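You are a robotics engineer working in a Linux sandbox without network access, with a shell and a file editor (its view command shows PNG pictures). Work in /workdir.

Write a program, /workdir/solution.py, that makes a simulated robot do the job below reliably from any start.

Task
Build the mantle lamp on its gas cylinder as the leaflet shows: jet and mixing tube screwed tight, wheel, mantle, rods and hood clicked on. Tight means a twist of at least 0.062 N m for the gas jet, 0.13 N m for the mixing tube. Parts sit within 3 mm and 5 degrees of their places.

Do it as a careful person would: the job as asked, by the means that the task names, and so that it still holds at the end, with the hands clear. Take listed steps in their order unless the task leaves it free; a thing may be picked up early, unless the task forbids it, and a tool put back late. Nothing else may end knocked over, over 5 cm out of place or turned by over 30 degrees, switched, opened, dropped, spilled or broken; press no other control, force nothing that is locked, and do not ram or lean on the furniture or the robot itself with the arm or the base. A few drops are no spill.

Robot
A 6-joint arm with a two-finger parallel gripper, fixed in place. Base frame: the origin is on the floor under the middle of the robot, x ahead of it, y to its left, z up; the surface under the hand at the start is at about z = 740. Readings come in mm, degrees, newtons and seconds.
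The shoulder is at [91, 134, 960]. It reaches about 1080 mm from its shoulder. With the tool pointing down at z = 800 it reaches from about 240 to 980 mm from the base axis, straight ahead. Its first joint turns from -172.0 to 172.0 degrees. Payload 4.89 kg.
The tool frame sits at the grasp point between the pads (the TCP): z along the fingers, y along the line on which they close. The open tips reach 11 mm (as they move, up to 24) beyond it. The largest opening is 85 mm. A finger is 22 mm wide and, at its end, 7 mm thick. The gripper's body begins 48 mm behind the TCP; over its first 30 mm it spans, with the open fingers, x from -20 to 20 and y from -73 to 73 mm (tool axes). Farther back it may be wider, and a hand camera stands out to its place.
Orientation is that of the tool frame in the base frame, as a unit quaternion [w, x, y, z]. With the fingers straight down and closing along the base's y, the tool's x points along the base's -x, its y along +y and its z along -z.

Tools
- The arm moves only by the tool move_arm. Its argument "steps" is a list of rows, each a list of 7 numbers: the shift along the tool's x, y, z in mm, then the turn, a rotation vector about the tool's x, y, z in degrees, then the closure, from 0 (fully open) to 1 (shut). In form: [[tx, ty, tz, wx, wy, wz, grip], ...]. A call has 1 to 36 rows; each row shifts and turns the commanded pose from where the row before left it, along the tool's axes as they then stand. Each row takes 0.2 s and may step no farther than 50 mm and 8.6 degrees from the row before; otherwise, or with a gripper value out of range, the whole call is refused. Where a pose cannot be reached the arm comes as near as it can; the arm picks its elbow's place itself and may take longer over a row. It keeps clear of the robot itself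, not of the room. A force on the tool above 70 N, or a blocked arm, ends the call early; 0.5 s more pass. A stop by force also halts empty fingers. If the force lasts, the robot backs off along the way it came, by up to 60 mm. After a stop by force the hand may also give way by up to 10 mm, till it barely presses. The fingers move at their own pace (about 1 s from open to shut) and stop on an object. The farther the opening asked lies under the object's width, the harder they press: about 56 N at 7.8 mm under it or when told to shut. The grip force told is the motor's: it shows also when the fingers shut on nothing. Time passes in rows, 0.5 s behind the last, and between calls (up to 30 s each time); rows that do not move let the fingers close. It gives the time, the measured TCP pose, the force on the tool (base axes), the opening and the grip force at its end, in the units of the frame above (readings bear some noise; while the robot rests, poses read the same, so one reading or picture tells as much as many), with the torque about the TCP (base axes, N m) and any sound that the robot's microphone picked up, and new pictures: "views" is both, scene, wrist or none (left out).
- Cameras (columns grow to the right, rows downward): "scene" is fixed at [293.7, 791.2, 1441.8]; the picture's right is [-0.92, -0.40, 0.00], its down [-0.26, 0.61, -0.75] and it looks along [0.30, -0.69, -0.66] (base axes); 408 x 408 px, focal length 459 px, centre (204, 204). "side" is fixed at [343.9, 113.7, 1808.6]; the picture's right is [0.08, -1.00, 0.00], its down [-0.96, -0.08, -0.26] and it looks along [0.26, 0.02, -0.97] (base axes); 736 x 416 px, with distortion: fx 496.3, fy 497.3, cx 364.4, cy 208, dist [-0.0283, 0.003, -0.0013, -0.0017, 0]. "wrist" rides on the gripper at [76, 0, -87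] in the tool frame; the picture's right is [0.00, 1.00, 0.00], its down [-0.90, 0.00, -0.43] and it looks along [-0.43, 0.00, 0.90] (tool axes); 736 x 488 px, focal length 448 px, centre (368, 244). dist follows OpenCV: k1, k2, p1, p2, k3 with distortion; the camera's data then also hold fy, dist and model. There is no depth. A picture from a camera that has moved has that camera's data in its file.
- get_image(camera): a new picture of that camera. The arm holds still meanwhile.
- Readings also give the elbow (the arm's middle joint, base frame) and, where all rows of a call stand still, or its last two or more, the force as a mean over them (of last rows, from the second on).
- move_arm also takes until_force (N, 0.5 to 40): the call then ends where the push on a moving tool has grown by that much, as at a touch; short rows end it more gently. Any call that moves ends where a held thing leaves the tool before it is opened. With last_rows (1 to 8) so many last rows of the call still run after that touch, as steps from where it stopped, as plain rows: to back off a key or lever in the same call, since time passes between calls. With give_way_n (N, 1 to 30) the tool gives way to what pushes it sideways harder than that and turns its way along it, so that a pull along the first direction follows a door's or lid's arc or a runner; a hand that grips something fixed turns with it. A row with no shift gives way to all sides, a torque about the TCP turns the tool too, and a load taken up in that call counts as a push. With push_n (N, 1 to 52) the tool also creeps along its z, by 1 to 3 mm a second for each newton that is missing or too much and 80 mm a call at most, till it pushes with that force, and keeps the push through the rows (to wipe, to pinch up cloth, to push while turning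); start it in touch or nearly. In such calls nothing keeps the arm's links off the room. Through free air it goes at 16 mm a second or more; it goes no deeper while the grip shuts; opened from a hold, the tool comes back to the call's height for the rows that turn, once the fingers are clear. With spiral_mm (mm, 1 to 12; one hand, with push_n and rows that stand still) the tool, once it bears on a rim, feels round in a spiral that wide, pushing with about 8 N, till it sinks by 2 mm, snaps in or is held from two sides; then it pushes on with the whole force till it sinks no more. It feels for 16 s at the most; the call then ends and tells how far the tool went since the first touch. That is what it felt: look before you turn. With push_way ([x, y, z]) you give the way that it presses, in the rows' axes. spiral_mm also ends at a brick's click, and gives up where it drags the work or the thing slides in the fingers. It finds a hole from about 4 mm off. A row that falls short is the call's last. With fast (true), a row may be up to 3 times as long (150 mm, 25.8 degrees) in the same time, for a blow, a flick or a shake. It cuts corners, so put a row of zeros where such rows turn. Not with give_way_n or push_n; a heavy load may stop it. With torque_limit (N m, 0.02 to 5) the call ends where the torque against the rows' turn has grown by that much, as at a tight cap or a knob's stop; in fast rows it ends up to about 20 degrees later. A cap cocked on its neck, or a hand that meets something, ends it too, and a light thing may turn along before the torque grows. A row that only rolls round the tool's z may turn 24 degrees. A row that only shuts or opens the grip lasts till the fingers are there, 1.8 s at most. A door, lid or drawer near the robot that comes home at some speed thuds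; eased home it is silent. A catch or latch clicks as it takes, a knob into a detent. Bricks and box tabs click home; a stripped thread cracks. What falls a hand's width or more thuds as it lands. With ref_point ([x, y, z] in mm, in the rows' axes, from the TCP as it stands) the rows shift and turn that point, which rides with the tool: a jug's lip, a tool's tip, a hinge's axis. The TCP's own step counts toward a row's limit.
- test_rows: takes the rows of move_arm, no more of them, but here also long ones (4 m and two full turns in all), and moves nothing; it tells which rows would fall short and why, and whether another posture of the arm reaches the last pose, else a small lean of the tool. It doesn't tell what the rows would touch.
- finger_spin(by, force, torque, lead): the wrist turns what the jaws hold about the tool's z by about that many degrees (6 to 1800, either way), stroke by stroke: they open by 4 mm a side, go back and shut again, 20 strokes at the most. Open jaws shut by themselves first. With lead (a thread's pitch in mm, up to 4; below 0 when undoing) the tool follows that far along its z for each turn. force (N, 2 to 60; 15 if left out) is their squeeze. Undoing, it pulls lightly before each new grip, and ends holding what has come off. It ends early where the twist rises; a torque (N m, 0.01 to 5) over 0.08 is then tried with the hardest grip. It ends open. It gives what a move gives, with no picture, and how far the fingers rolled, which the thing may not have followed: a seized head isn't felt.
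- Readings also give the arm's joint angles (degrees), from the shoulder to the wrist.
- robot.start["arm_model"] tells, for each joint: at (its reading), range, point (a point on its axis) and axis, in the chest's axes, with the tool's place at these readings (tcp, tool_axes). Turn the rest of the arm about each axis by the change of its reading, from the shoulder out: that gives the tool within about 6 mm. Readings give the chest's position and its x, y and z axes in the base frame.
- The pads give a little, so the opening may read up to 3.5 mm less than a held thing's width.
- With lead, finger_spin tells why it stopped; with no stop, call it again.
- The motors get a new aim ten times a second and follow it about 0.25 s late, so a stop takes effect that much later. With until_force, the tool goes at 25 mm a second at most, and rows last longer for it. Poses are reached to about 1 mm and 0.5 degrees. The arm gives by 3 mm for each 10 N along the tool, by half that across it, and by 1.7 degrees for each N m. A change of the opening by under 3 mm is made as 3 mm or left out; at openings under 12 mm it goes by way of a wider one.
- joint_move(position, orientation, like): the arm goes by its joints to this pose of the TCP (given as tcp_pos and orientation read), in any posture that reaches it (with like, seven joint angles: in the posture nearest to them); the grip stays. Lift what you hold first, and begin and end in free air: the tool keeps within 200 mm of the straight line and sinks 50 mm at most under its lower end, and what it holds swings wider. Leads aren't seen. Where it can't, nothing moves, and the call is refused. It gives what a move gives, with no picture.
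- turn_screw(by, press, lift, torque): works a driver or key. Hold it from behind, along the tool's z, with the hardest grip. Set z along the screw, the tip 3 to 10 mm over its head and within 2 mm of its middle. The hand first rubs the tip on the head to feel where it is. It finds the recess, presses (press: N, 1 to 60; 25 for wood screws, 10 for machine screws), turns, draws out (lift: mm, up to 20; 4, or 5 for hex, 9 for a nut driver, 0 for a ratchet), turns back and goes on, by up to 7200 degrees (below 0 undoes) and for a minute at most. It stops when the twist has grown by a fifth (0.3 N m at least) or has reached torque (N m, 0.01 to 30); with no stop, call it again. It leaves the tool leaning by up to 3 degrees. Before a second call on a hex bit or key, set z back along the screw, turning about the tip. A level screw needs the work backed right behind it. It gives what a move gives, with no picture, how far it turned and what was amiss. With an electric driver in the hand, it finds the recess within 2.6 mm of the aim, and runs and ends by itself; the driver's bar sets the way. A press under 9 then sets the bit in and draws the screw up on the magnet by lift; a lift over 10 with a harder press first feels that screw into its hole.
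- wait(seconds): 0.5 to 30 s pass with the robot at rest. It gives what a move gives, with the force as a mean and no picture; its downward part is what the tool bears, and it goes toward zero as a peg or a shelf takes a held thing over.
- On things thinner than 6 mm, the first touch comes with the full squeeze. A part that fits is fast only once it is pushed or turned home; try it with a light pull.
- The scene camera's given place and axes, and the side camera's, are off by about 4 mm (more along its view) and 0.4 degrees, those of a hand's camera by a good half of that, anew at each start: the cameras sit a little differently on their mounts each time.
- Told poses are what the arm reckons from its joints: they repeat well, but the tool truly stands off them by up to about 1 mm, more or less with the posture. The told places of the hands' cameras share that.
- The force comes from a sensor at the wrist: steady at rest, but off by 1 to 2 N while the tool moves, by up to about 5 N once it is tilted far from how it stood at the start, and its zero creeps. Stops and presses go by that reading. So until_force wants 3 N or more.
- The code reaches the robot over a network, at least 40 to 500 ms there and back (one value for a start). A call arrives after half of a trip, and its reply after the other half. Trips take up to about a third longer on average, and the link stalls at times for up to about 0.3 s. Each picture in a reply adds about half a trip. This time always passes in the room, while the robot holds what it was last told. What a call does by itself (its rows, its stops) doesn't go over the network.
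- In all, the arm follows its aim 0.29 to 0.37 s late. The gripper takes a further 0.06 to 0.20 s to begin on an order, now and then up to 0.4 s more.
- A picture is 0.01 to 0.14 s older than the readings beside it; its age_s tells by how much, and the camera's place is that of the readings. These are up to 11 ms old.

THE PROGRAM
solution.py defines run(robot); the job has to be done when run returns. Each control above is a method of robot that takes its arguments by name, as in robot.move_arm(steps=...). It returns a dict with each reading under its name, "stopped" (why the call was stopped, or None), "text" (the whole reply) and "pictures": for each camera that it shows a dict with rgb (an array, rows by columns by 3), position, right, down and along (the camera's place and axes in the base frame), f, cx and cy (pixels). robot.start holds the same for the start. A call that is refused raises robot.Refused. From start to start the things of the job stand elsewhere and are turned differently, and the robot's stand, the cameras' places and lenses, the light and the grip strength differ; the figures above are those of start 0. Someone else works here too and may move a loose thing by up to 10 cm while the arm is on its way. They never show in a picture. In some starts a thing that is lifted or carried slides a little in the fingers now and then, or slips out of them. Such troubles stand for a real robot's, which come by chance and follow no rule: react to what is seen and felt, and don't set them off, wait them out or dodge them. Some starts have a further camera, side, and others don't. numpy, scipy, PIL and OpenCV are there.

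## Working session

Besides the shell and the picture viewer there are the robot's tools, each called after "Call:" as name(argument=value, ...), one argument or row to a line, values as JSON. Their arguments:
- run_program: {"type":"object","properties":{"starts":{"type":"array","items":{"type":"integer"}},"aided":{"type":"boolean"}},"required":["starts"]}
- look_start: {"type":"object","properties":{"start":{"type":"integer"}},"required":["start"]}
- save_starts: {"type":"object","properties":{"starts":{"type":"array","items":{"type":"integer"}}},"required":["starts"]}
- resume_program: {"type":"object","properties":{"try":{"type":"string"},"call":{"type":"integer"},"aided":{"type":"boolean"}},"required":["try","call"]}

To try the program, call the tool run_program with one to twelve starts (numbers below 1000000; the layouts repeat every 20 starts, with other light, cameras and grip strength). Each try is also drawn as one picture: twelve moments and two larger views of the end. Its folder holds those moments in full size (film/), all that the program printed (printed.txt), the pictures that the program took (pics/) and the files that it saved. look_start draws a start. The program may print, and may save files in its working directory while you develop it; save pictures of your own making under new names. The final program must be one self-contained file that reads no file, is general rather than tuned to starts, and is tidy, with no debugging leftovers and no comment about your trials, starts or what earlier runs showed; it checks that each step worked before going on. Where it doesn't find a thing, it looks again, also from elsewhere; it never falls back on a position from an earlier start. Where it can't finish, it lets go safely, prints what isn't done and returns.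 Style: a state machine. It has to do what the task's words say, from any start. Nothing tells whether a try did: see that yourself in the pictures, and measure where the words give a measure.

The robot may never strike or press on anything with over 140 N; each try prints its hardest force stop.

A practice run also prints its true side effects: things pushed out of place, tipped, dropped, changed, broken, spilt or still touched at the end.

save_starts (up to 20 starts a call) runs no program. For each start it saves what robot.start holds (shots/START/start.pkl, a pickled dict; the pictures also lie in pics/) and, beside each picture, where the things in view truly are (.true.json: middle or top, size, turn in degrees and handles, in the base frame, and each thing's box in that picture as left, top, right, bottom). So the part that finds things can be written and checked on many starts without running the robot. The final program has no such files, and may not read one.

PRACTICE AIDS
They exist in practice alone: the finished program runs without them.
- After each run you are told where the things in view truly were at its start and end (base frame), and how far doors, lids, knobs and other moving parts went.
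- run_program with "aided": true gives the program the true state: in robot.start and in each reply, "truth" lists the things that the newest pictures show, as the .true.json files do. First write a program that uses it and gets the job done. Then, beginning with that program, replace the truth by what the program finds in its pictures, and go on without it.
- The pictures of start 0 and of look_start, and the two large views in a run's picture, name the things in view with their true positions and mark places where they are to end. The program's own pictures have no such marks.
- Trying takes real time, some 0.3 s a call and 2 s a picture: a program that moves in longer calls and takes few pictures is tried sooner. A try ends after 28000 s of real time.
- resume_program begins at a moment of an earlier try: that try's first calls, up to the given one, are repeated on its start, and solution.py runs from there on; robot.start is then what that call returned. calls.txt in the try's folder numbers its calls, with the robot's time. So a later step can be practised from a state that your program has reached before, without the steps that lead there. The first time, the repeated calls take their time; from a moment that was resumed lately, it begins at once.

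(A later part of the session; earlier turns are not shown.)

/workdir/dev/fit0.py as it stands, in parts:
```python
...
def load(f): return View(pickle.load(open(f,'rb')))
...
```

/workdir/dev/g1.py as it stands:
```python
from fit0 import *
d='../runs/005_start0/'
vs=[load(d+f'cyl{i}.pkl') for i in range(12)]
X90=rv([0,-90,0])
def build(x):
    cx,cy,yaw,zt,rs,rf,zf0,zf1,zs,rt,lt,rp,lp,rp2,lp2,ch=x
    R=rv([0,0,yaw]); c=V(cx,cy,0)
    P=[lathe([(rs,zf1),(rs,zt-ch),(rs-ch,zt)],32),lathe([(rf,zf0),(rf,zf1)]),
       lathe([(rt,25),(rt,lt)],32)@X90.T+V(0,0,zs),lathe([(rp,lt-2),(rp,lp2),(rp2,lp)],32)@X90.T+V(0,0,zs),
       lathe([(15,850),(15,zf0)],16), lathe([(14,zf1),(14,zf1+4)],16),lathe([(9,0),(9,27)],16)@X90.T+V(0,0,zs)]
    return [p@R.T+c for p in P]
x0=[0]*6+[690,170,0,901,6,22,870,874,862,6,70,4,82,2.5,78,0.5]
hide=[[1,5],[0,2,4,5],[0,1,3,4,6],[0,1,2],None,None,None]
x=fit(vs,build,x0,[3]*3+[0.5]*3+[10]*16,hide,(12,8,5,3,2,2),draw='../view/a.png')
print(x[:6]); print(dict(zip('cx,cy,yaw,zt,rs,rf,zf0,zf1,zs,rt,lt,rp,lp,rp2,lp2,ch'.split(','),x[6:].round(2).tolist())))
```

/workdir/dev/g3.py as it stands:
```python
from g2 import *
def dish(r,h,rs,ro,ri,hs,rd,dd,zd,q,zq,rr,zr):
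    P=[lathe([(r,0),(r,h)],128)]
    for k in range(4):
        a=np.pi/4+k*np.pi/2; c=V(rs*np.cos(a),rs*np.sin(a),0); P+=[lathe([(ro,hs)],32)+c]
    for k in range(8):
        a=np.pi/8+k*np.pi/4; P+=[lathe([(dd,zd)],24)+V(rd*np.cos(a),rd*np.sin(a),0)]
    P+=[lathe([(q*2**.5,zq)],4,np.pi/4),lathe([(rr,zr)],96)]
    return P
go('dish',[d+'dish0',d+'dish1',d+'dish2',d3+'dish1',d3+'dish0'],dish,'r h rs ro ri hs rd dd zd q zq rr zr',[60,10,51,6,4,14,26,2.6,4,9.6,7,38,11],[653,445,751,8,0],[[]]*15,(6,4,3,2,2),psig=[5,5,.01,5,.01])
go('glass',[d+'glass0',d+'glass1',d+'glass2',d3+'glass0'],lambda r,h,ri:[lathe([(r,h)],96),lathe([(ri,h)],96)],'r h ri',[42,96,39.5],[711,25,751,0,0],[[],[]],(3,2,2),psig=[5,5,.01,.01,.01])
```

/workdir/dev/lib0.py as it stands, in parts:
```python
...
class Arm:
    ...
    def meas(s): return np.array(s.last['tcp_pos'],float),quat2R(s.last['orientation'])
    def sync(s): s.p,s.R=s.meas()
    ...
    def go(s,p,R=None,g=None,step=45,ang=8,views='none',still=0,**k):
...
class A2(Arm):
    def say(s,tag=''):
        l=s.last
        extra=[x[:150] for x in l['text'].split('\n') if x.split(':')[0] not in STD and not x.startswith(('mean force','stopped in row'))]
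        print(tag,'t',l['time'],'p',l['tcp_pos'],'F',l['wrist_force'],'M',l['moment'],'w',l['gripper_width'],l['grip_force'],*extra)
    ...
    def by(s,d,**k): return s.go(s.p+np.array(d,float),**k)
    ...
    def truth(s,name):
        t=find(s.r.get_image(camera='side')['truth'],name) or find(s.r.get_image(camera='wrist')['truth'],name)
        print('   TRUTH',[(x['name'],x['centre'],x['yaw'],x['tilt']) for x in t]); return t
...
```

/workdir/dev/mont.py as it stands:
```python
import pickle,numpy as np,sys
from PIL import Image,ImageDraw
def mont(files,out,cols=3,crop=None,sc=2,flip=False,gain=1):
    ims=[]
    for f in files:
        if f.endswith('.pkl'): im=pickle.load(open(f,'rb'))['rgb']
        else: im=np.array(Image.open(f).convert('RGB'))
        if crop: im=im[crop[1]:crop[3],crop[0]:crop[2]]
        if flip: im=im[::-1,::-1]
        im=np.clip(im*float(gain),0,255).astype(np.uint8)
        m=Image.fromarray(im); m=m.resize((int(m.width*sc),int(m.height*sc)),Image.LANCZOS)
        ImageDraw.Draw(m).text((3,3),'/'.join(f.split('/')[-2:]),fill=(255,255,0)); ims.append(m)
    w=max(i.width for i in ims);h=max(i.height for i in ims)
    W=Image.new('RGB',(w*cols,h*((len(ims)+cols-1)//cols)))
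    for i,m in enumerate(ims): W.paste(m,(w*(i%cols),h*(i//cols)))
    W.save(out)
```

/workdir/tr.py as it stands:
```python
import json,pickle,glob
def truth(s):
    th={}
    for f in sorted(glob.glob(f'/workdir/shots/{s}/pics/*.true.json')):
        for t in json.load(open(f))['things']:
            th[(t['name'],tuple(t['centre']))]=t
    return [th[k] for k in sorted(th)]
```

View /workdir/view/leaf.png

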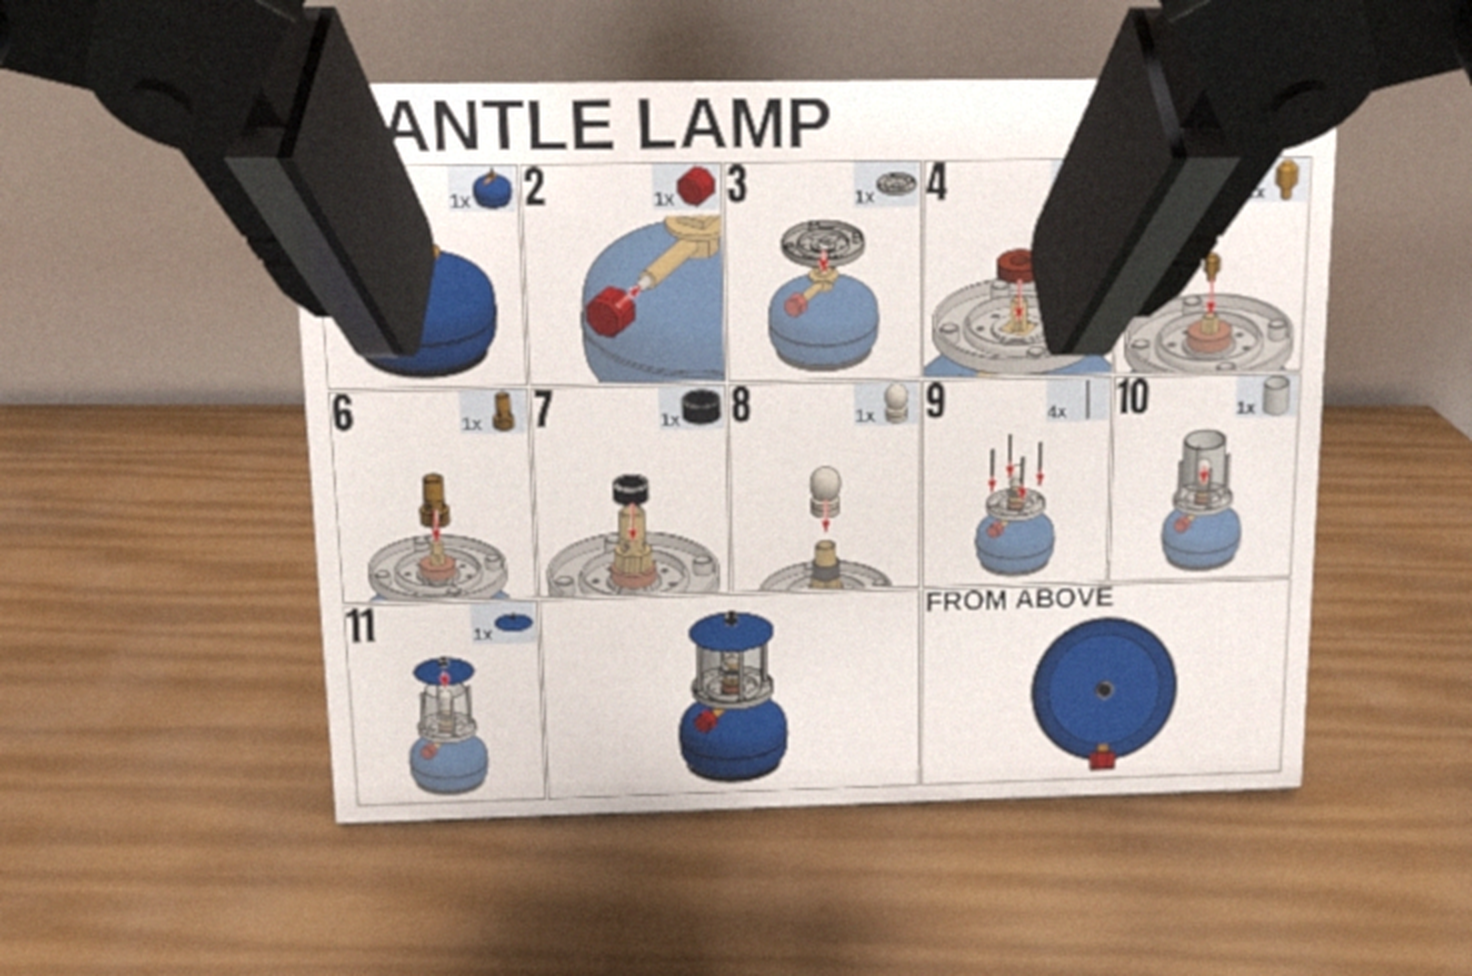

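```bash
cd /workdir; tail -40 runs/012_start0/printed.txt | cut -c1-200; tail -25 runs/012_start0/calls.txt | cut -c1-200; cat runs/013_start0/calls.txt | cut -c1-250 | tail -30; ls runs/012_start0 runs/013_start0
```

```text
push t 495.6 p [724.6, 135.0, 966.8] F [0.3, 1.4, 10.7] M [0.11, -0.01, 0.01] w 6.7 54.8 heard: snap
pull t 496.5 p [724.8, 135.0, 966.9] F [-1.5, 1.9, 7.2] M [0.14, -0.04, -0.01] w 6.7 54.9
grip t 498.9 p [724.7, 135.2, 966.9] F [0.1, -0.3, 0.5] M [0.07, 0.02, 0.0] w 20.0 0.1
grip t 511.6 p [564.5, 430.9, 841.2] F [-0.4, 0.3, 0.2] M [-0.02, -0.06, -0.01] w 6.7 55.2
STOP stopped in row 8: the force on the tool changed by as much as was asked
touch t 521.8 p [653.0, 208.3, 968.2] F [0.2, 0.1, 1.0] M [-0.01, -0.02, 0.01] w 6.7 54.8
push t 524.5 p [653.3, 207.9, 967.1] F [-1.8, -1.0, 11.4] M [0.01, 0.11, 0.01] w 6.7 55.0 heard: snap
pull t 525.4 p [653.3, 207.8, 967.1] F [-1.1, -0.2, 6.7] M [0.02, 0.06, 0.02] w 6.7 54.6
grip t 528.5 p [653.6, 207.5, 967.2] F [-0.1, 0.1, 0.1] M [0.01, -0.01, 0.02] w 20.0 0.2
grip t 540.1 p [564.1, 472.0, 841.2] F [-0.4, 0.1, -0.1] M [-0.05, -0.07, 0.0] w 6.7 54.8
STOP stopped in row 6: the force on the tool changed by as much as was asked
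touch t 550.1 p [652.9, 135.9, 973.5] F [0.0, 0.0, -0.6] M [0.02, -0.16, 0.0] w 6.7 55.2
push t 555.4 p [653.6, 136.3, 967.1] F [2.7, 0.2, 10.6] M [-0.09, -0.03, 0.0] w 6.7 54.9 heard: snap
pull t 556.3 p [653.7, 136.2, 967.1] F [2.7, 1.7, 6.8] M [-0.08, -0.03, 0.0] w 6.7 54.9
grip t 558.7 p [653.8, 136.2, 967.1] F [-0.7, 0.2, -0.1] M [-0.03, -0.08, 0.0] w 20.0 0.1
   TRUTH [('guard rod', [654.0, 135.0, 925.0], -46.0, 0), ('guard rod', [655.0, 206.0, 925.0], -136.0, 0), ('guard rod', [725.0, 134.0, 925.0], -136.0, 0), ('guard rod', [726.0, 205.0, 925.0], -46.0, 
grip t 569.5 p [711.5, -16.9, 847.1] F [-0.4, 0.1, 0.2] M [0.02, -0.05, 0.01] w 4.4 52.8
 t 570.4 p [711.3, -16.9, 877.2] F [-0.3, 0.3, -2.1] M [-0.07, -0.04, 0.01] w 4.4 52.9
   TRUTH [('lamp glass', [712.0, 22.0, 829.0], 158.0, 0)]
   TRUTH [('lamp glass', [690.0, 169.0, 939.0], 158.0, 0)]
STOP stopped in row 9: the force on the tool changed by as much as was asked
touch t 578.8 p [689.5, 131.0, 973.1] F [0.0, -0.3, 1.0] M [0.09, -0.1, 0.01] w 4.4 52.8
grip t 580.2 p [689.5, 131.0, 973.1] F [-0.1, 0.0, 0.6] M [0.03, -0.01, 0.02] w 15.9 0.1
   TRUTH [('lamp glass', [690.0, 170.0, 925.0], 158.0, 0)]
grip t 591.1 p [644.9, -233.2, 794.9] F [-0.7, 0.0, 0.3] M [0.05, -0.11, -0.03] w 20.0 55.8
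   TRUTH [('lamp hood', [646.0, -228.0, 808.0], 90.0, 12)]
 t 602.2 p [480.3, 414.4, 1236.6] F [-1.9, -1.1, -3.1] M [0.44, -0.07, -0.33] w 20.0 56.1 out of reach, approached as far as the arm can: row 12 (row 12: the arm can't take that pose from this posture
   TRUTH [('lamp hood', [691.0, 167.0, 999.0], 90.0, 1)]
STOP stopped in row 5: the force on the tool changed by as much as was asked
touch t 614.4 p [688.9, 168.5, 1020.4] F [-0.3, 0.1, 0.6] M [0.02, -0.03, 0.01] w 20.0 55.5
   TRUTH [('lamp hood', [691.0, 167.0, 992.0], 90.0, 1)]
push t 615.4 p [688.9, 168.5, 1020.2] F [-1.2, 0.4, 4.2] M [-0.12, -0.16, 0.02] w 20.0 55.8
push t 616.2 p [688.7, 168.6, 1019.9] F [-1.4, 0.3, 6.4] M [-0.21, -0.18, 0.0] w 20.0 55.6
push t 617.1 p [688.7, 168.7, 1019.6] F [-1.5, 0.3, 9.5] M [-0.35, -0.16, -0.02] w 20.0 55.7
push t 618.0 p [688.7, 168.8, 1019.2] F [-2.1, -0.1, 13.3] M [-0.43, -0.16, -0.05] w 20.0 56.0
push t 618.9 p [688.6, 169.0, 1018.9] F [-2.6, 0.0, 15.8] M [-0.51, -0.2, -0.08] w 20.0 55.8
push t 619.8 p [689.3, 168.6, 1018.4] F [-2.9, -0.2, 18.8] M [-0.68, -0.28, -0.1] w 20.0 56.0
push t 620.7 p [689.5, 168.7, 1018.4] F [-4.1, 0.4, 21.9] M [-0.69, -0.26, -0.08] w 20.0 56.0
push t 621.6 p [689.3, 168.8, 1018.3] F [-4.3, 1.5, 25.9] M [-0.8, -0.19, -0.1] w 20.0 55.9
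   TRUTH [('lamp hood', [692.0, 167.0, 990.0], 89.0, 4)]
395 592.1 s get_image
396 592.2 s get_image
397 594.3 s move_arm
398 598.2 s move_arm
399 599.1 s move_arm
400 602.2 s move_arm
401 602.3 s get_image
402 605.8 s move_arm
403 608.8 s move_arm
404 610.8 s move_arm
405 611.7 s move_arm
406 612.6 s move_arm
407 612.6 s get_image
408 612.7 s get_image
409 614.4 s move_arm
410 614.4 s get_image
411 615.4 s move_arm
412 616.2 s move_arm
413 617.1 s move_arm
414 618.0 s move_arm
415 618.9 s move_arm
416 619.8 s move_arm
417 620.7 s move_arm
418 621.6 s move_arm
419 621.7 s get_image
403 608.8 s move_arm
404 610.8 s move_arm
405 611.7 s move_arm
406 612.6 s move_arm
407 612.6 s get_image
408 612.7 s get_image
409 613.7 s move_arm
410 613.7 s get_image
411 614.6 s move_arm
412 615.5 s move_arm
413 616.5 s move_arm
414 617.3 s move_arm
415 617.4 s get_image
416 617.5 s get_image
417 620.1 s move_arm
418 620.2 s get_image
419 621.1 s move_arm
420 622.0 s move_arm
421 622.9 s move_arm
422 623.8 s move_arm
423 624.7 s move_arm
424 625.6 s move_arm
425 626.5 s move_arm
426 627.4 s move_arm
427 628.3 s move_arm
428 629.2 s move_arm
429 631.3 s move_arm
430 632.4 s move_arm
431 632.5 s get_image
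432 632.5 s get_image
runs/012_start0:
calls.txt
film
film.png
g0.pkl
g1.pkl
g2.pkl
h0.pkl
h1.pkl
h2.pkl
h3.pkl
pics
printed.txt
r0.pkl
r1.pkl
r2.pkl
r3.pkl
solution.py

runs/013_start0:
calls.txt
film
film.png
h3.pkl
h4.pkl
pics
printed.txt
solution.py
```

```bash
cd /workdir/dev; cat > e13.py <<'EOF'
def run(robot):
    a=A2(robot); a.g=1.0
    a.sync()
    a.by([0,0,-1]); a.say('start')
    for i in range(12):
        a.by([0,0,-2]); a.say('push')
        if a.last.get('heard') or a.last['wrist_force'][2]>50: break
    a.truth('lamp hood')
    p,_=a.meas()
    a.go(p); a.say('unload')
    for i in range(3):
        a.by([0,0,1.5]); a.say('pull')
    a.truth('lamp hood')
EOF
cat lib0.py e13.py > ../solution.py; cd ..; python dev/mont.py; python -c "
import sys; sys.path.insert(0,'dev')
from mont import mont
mont(['runs/012_start0/h%d.pkl'%i for i in range(4)],'view/a.png',2,None,1)"
```

```text
(no output)
```

Call:
resume_program(
  try="013_start0",
  call=427,
  aided=true,
)

```text
start 0: the program ran to its end; ended at 636 s after 10 calls; force stops 0; side effects: ml hood is still touched; picture: runs/014_start0/film.png
truly, at the start (base frame, mm): lamp dish middle [654.0, 443.0, 758.0], turned -82.0 degrees; spacer ring middle [559.0, 209.0, 756.0], turned 46.0 degrees; air sleeve middle [620.0, 11.0, 757.0], turned -18.0 degrees; lamp glass middle [712.0, 23.0, 799.0], turned 158.0 degrees; valve wheel middle [539.0, 280.0, 765.0], turned -90.0 degrees; gas jet middle [620.0, 305.0, 756.0], turned 81.0 degrees; mixing tube middle [546.0, 142.0, 763.0], turned -161.0 degrees; lamp mantle middle [504.0, -123.0, 765.0], turned 109.0 degrees; guard rod middle [565.0, 470.0, 799.0], turned -90.0 degrees; guard rod middle [565.0, 430.0, 799.0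], turned -90.0 degrees; guard rod middle [565.0, 390.0, 799.0], turned -90.0 degrees; guard rod middle [565.0, 350.0, 799.0], turned -90.0 degrees; lamp hood middle [646.0, -228.0, 767.0], turned 90.0 degrees; gas cylinder middle [689.0, 170.0, 826.0], turned -90.0 degrees; mantle lamp board middle [635.0, 170.0, 758.0], turned -90.0 degrees
truly, at the end (base frame, mm): lamp dish middle [690.0, 170.0, 880.0], turned -91.0 degrees; spacer ring middle [690.0, 170.0, 885.0], turned 45.0 degrees; air sleeve middle [691.0, 171.0, 910.0], turned -23.0 degrees; lamp glass middle [691.0, 170.0, 925.0], turned 158.0 degrees; valve wheel middle [610.0, 171.0, 861.0], turned -90.0 degrees; mixing tube middle [691.0, 170.0, 912.0], turned -168.0 degrees; lamp mantle middle [691.0, 170.0, 948.0], turned 165.0 degrees; guard rod middle [655.0, 135.0, 925.0], turned -46.0 degrees; guard rod middle [656.0, 206.0, 925.0], turned -136.0 degrees; guard rod middle [726.0, 205.0, 925.0], turned -46.0 degrees; lamp hood middle [691.0, 170.0, 986.0], turned 90.0 degrees; gas cylinder middle [690.0, 170.0, 826.0], turned -90.0 degrees; mantle lamp board middle [635.0, 170.0, 758.0], turned -90.0 degrees; mantle lamp leaflet middle [987.0, 57.0, 873.0], turned -88.0 degrees
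start t 629.2 p [688.9, 171.2, 1014.9] F [-8.4, -1.3, 26.0] M [-0.01, 0.05, 0.01] w 20.0 55.6
push t 630.0 p [688.7, 171.2, 1014.9] F [-6.4, -0.3, 30.2] M [-0.02, 0.12, 0.01] w 20.0 55.5
push t 630.9 p [688.9, 171.2, 1014.8] F [-9.2, -1.3, 34.7] M [0.0, 0.14, 0.0] w 20.0 55.6
push t 631.8 p [688.4, 170.9, 1014.1] F [-9.3, -1.8, 36.1] M [0.0, 0.08, -0.01] w 20.0 56.0 heard: snap
   TRUTH [('lamp hood', [690.0, 170.0, 986.0], 90.0, 0)]
unload t 632.8 p [688.6, 171.0, 1014.1] F [-8.8, -2.1, 23.8] M [0.06, -0.01, 0.03] w 20.0 55.1
pull t 633.7 p [688.5, 171.0, 1014.1] F [-5.9, -0.4, 21.6] M [0.01, -0.02, 0.02] w 20.0 55.1
pull t 634.6 p [688.5, 171.0, 1014.1] F [-4.9, -0.7, 17.4] M [0.03, -0.04, 0.01] w 20.0 56.2
pull t 635.5 p [688.5, 171.0, 1014.1] F [-4.6, -0.1, 15.7] M [-0.03, -0.05, 0.01] w 20.0 55.7
   TRUTH [('lamp hood', [691.0, 170.0, 986.0], 90.0, 0)]
```

View /workdir/view/a.png

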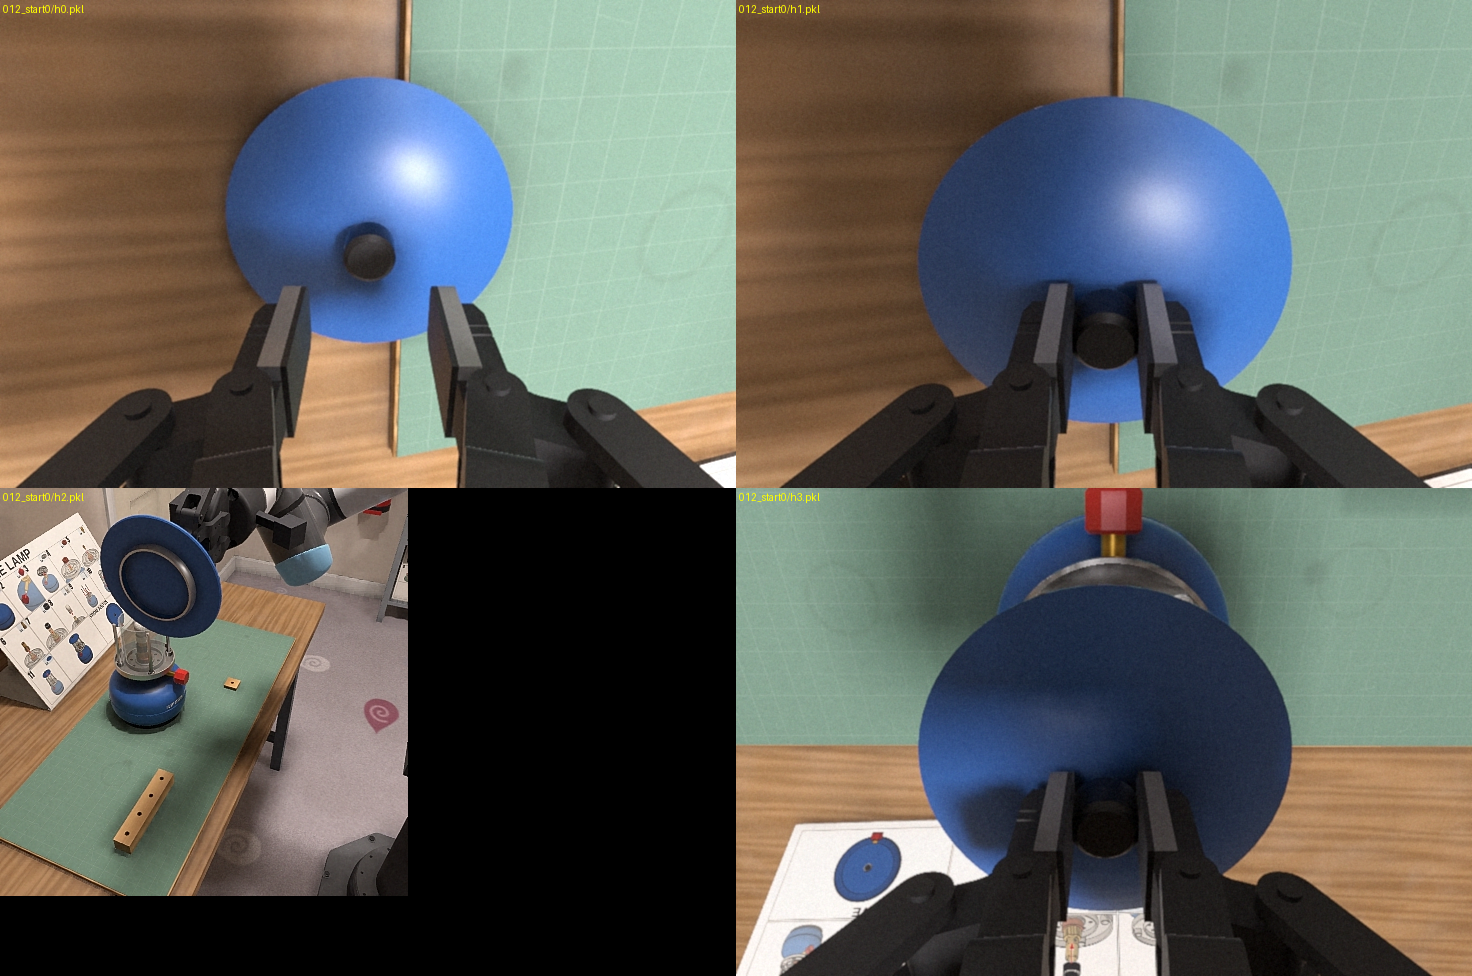

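```bash
cd /workdir/dev; python g1.py; python g2.py 2>&1 | grep -v '^n '; python g3.py | grep -v '^n '; cd ..; python -c "
import sys; sys.path.insert(0,'dev')
from mont import mont
mont(['shots/%d/pics/000_scene.png'%i for i in range(20)],'view/a.png',5,None,0.75)"
```

```text
n 1253 med 0.24 in1 0.97
[ 2.11  0.01 -3.72 -0.26 -0.21  0.16]
{'cx': 689.21, 'cy': 171.98, 'yaw': -0.04, 'zt': 900.96, 'rs': 5.68, 'rf': 22.19, 'zf0': 872.47, 'zf1': 872.49, 'zs': 860.91, 'rt': 6.26, 'lt': 70.15, 'rp': 3.47, 'lp': 82.11, 'rp2': 2.5, 'lp2': 79.3, 'ch': 1.25}
jet [619.   306.13 758.31  -7.64  97.9 ] {'rs': 2.55, 'ls': 7.96, 'lh': 14.78, 'rt': 4.01, 'L': 18.94}
tube [ 545.92  142.7   762.27 -105.29   98.31] {'rk': 12.84, 'lk': 12.87, 'rt': 8.94, 'ch': 1.09, 'L': 43.69}
mantle [ 504.07 -121.62  764.75    5.58   86.62] {'rc': 12.44, 'lc': 13.17, 'rb': 13.76, 'zb': 27.88, 'hb': 16.02}
ring [558.03 210.83 756.24  -0.     0.  ] {'r': 15.86, 'h': 9.53, 'ri': 6.26}
sleeve [619.54  13.11 757.79  -0.     0.  ] {'r': 12.23, 'h': 12.32, 'ri': 10.0}
wheel [537.89 281.77 765.26   0.2   90.35] {'r': 15.52, 'L': 22.34, 'c0': 2.66, 'c1': 2.47}
hood [ 645.96 -226.17  769.4   -90.17   12.67] {'r': 62.24, 'z0': 7.32, 'r1': 40.0, 'z1': 17.0, 'rk': 9.74, 'zk': 37.65, 'ck': 1.34}
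dish [652.6  444.95 753.61   7.46   0.16] {'r': 60.11, 'h': 10.63, 'rs': 50.96, 'ro': 5.76, 'ri': 4.0, 'hs': 11.47, 'rd': 26.99, 'dd': 2.71, 'zd': 1.75, 'q': 10.26, 'zq': 4.63, 'rr': 36.65, 'zr': 9.68}
glass [711.65  25.16 751.     0.     0.  ] {'r': 42.07, 'h': 95.84, 'ri': 38.92}
```

View /workdir/view/a.png

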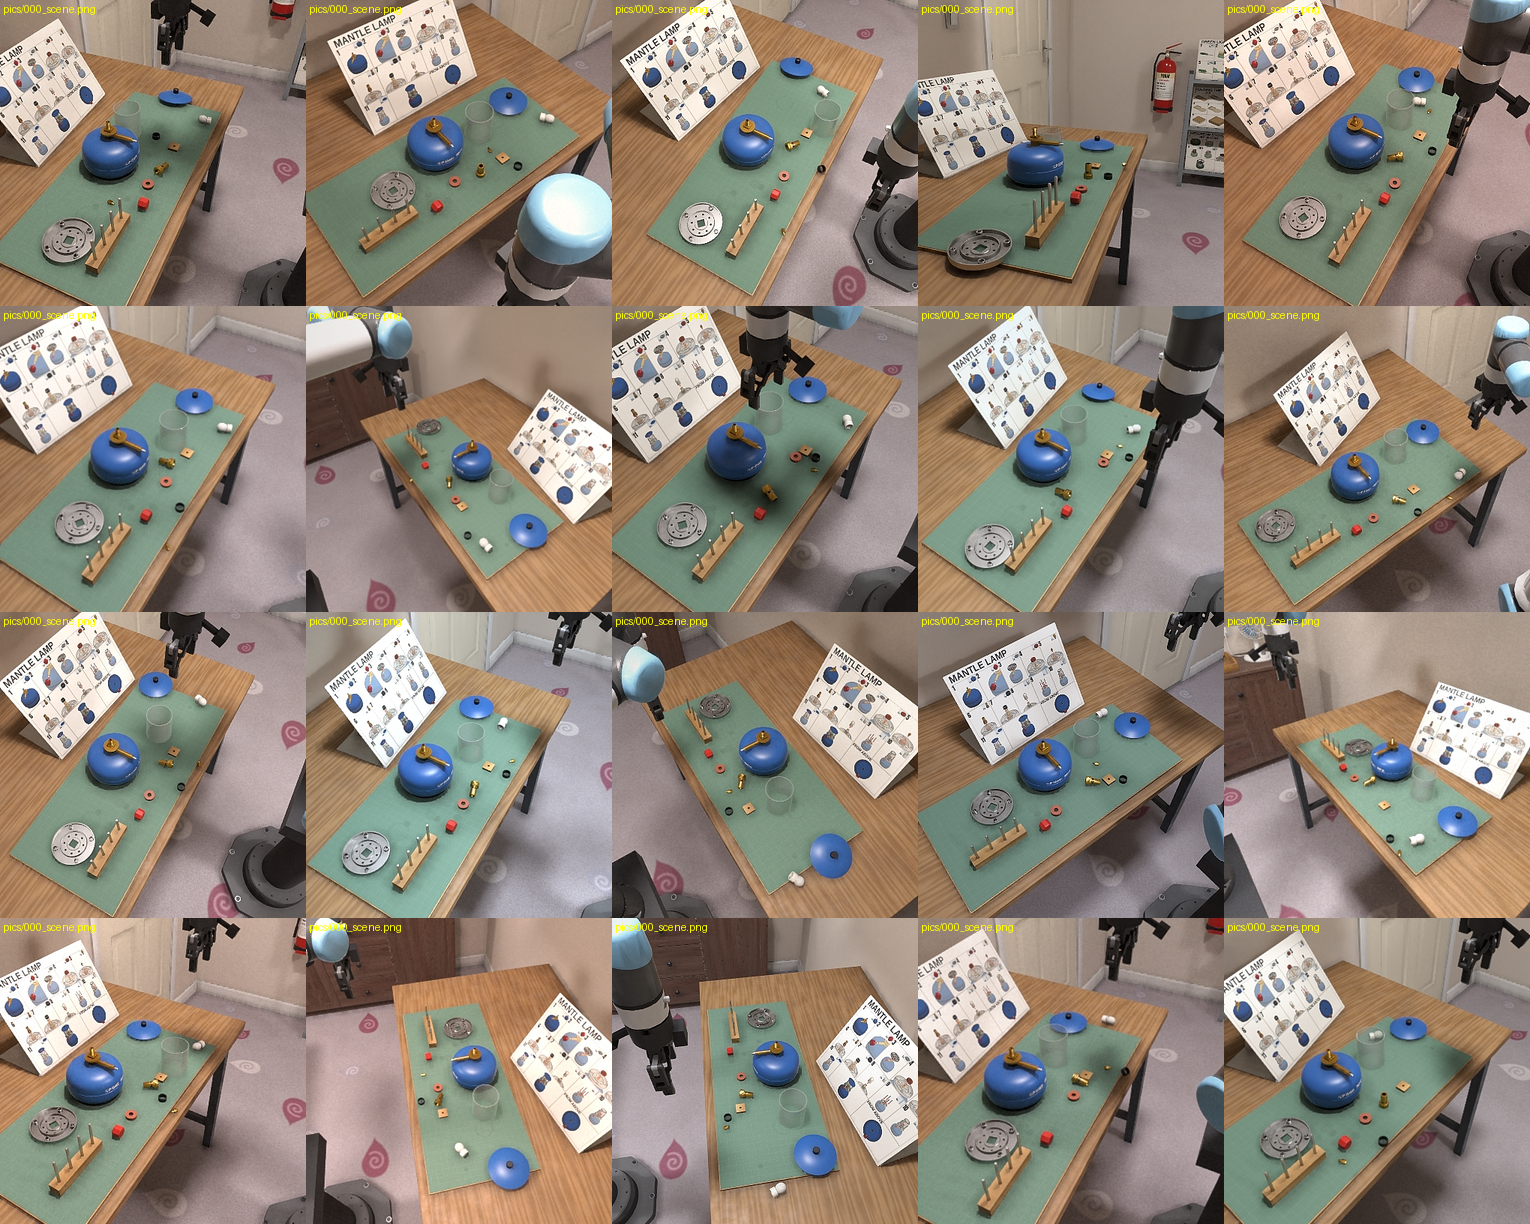

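```bash
cd /workdir; python -c "
import sys,os,json; sys.path.insert(0,'dev')
from mont import mont
fs=[f for f in ['shots/%d/pics/000_side.png'%i for i in range(20)] if os.path.exists(f)]
mont(fs,'view/a.png',4,None,0.5)
for f in fs: j=json.load(open(f.replace('.png','.json'))); print(f.split('/')[1],j['position'],j['along'],end='; ')
from tr import *
print()
for s in range(20):
  for t in truth(s):
    if 'leaflet' in t['name']: print(s,t['centre'],t['size'],t['yaw'],end='; ')
"
```

```text
0 [343.9, 113.7, 1808.6] [0.2568, 0.0202, -0.9663]; 1 [580.4, 88.0, 1823.4] [0.1449, 0.1805, -0.9728]; 2 [405.2, 131.5, 1869.4] [0.2079, 0.1553, -0.9658]; 3 [432.9, 156.6, 1843.8] [0.2109, 0.1484, -0.9662]; 4 [415.9, -19.1, 1832.0] [0.1684, 0.2293, -0.9587]; 5 [477.3, -76.0, 1823.8] [0.1983, 0.1689, -0.9655]; 6 [767.1, 447.5, 1820.7] [-0.1011, -0.1646, -0.9812]; 7 [858.4, -193.6, 2128.2] [-0.2432, 0.2266, -0.9432]; 8 [504.5, -145.3, 1818.0] [0.2376, 0.3204, -0.917]; 9 [495.1, -2.0, 1806.8] [0.1946, 0.073, -0.9782]; 10 [808.4, 249.1, 2196.2] [-0.1839, -0.0885, -0.9789]; 11 [517.2, 92.1, 1863.8] [0.214, 0.0083, -0.9768]; 12 [667.8, 303.7, 1844.3] [-0.1448, -0.106, -0.9838]; 13 [373.7, 35.6, 1795.8] [0.159, 0.241, -0.9574]; 14 [378.3, -40.8, 1782.5] [0.298, 0.1194, -0.9471]; 15 [420.2, 186.4, 1815.3] [0.2319, 0.0699, -0.9702]; 16 [674.7, 256.8, 1835.3] [-0.1072, -0.0693, -0.9918]; 17 [412.5, 133.0, 1771.9] [0.3602, -0.0347, -0.9322]; 18 [360.2, 135.3, 1810.5] [0.1853, -0.014, -0.9826]; 19 [505.8, -32.3, 1805.3] [0.1286, 0.1078, -0.9858]; 
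7 [929.0, 47.0, 873.0] [420.0, 193.0, 265.0] -94.0; 
```

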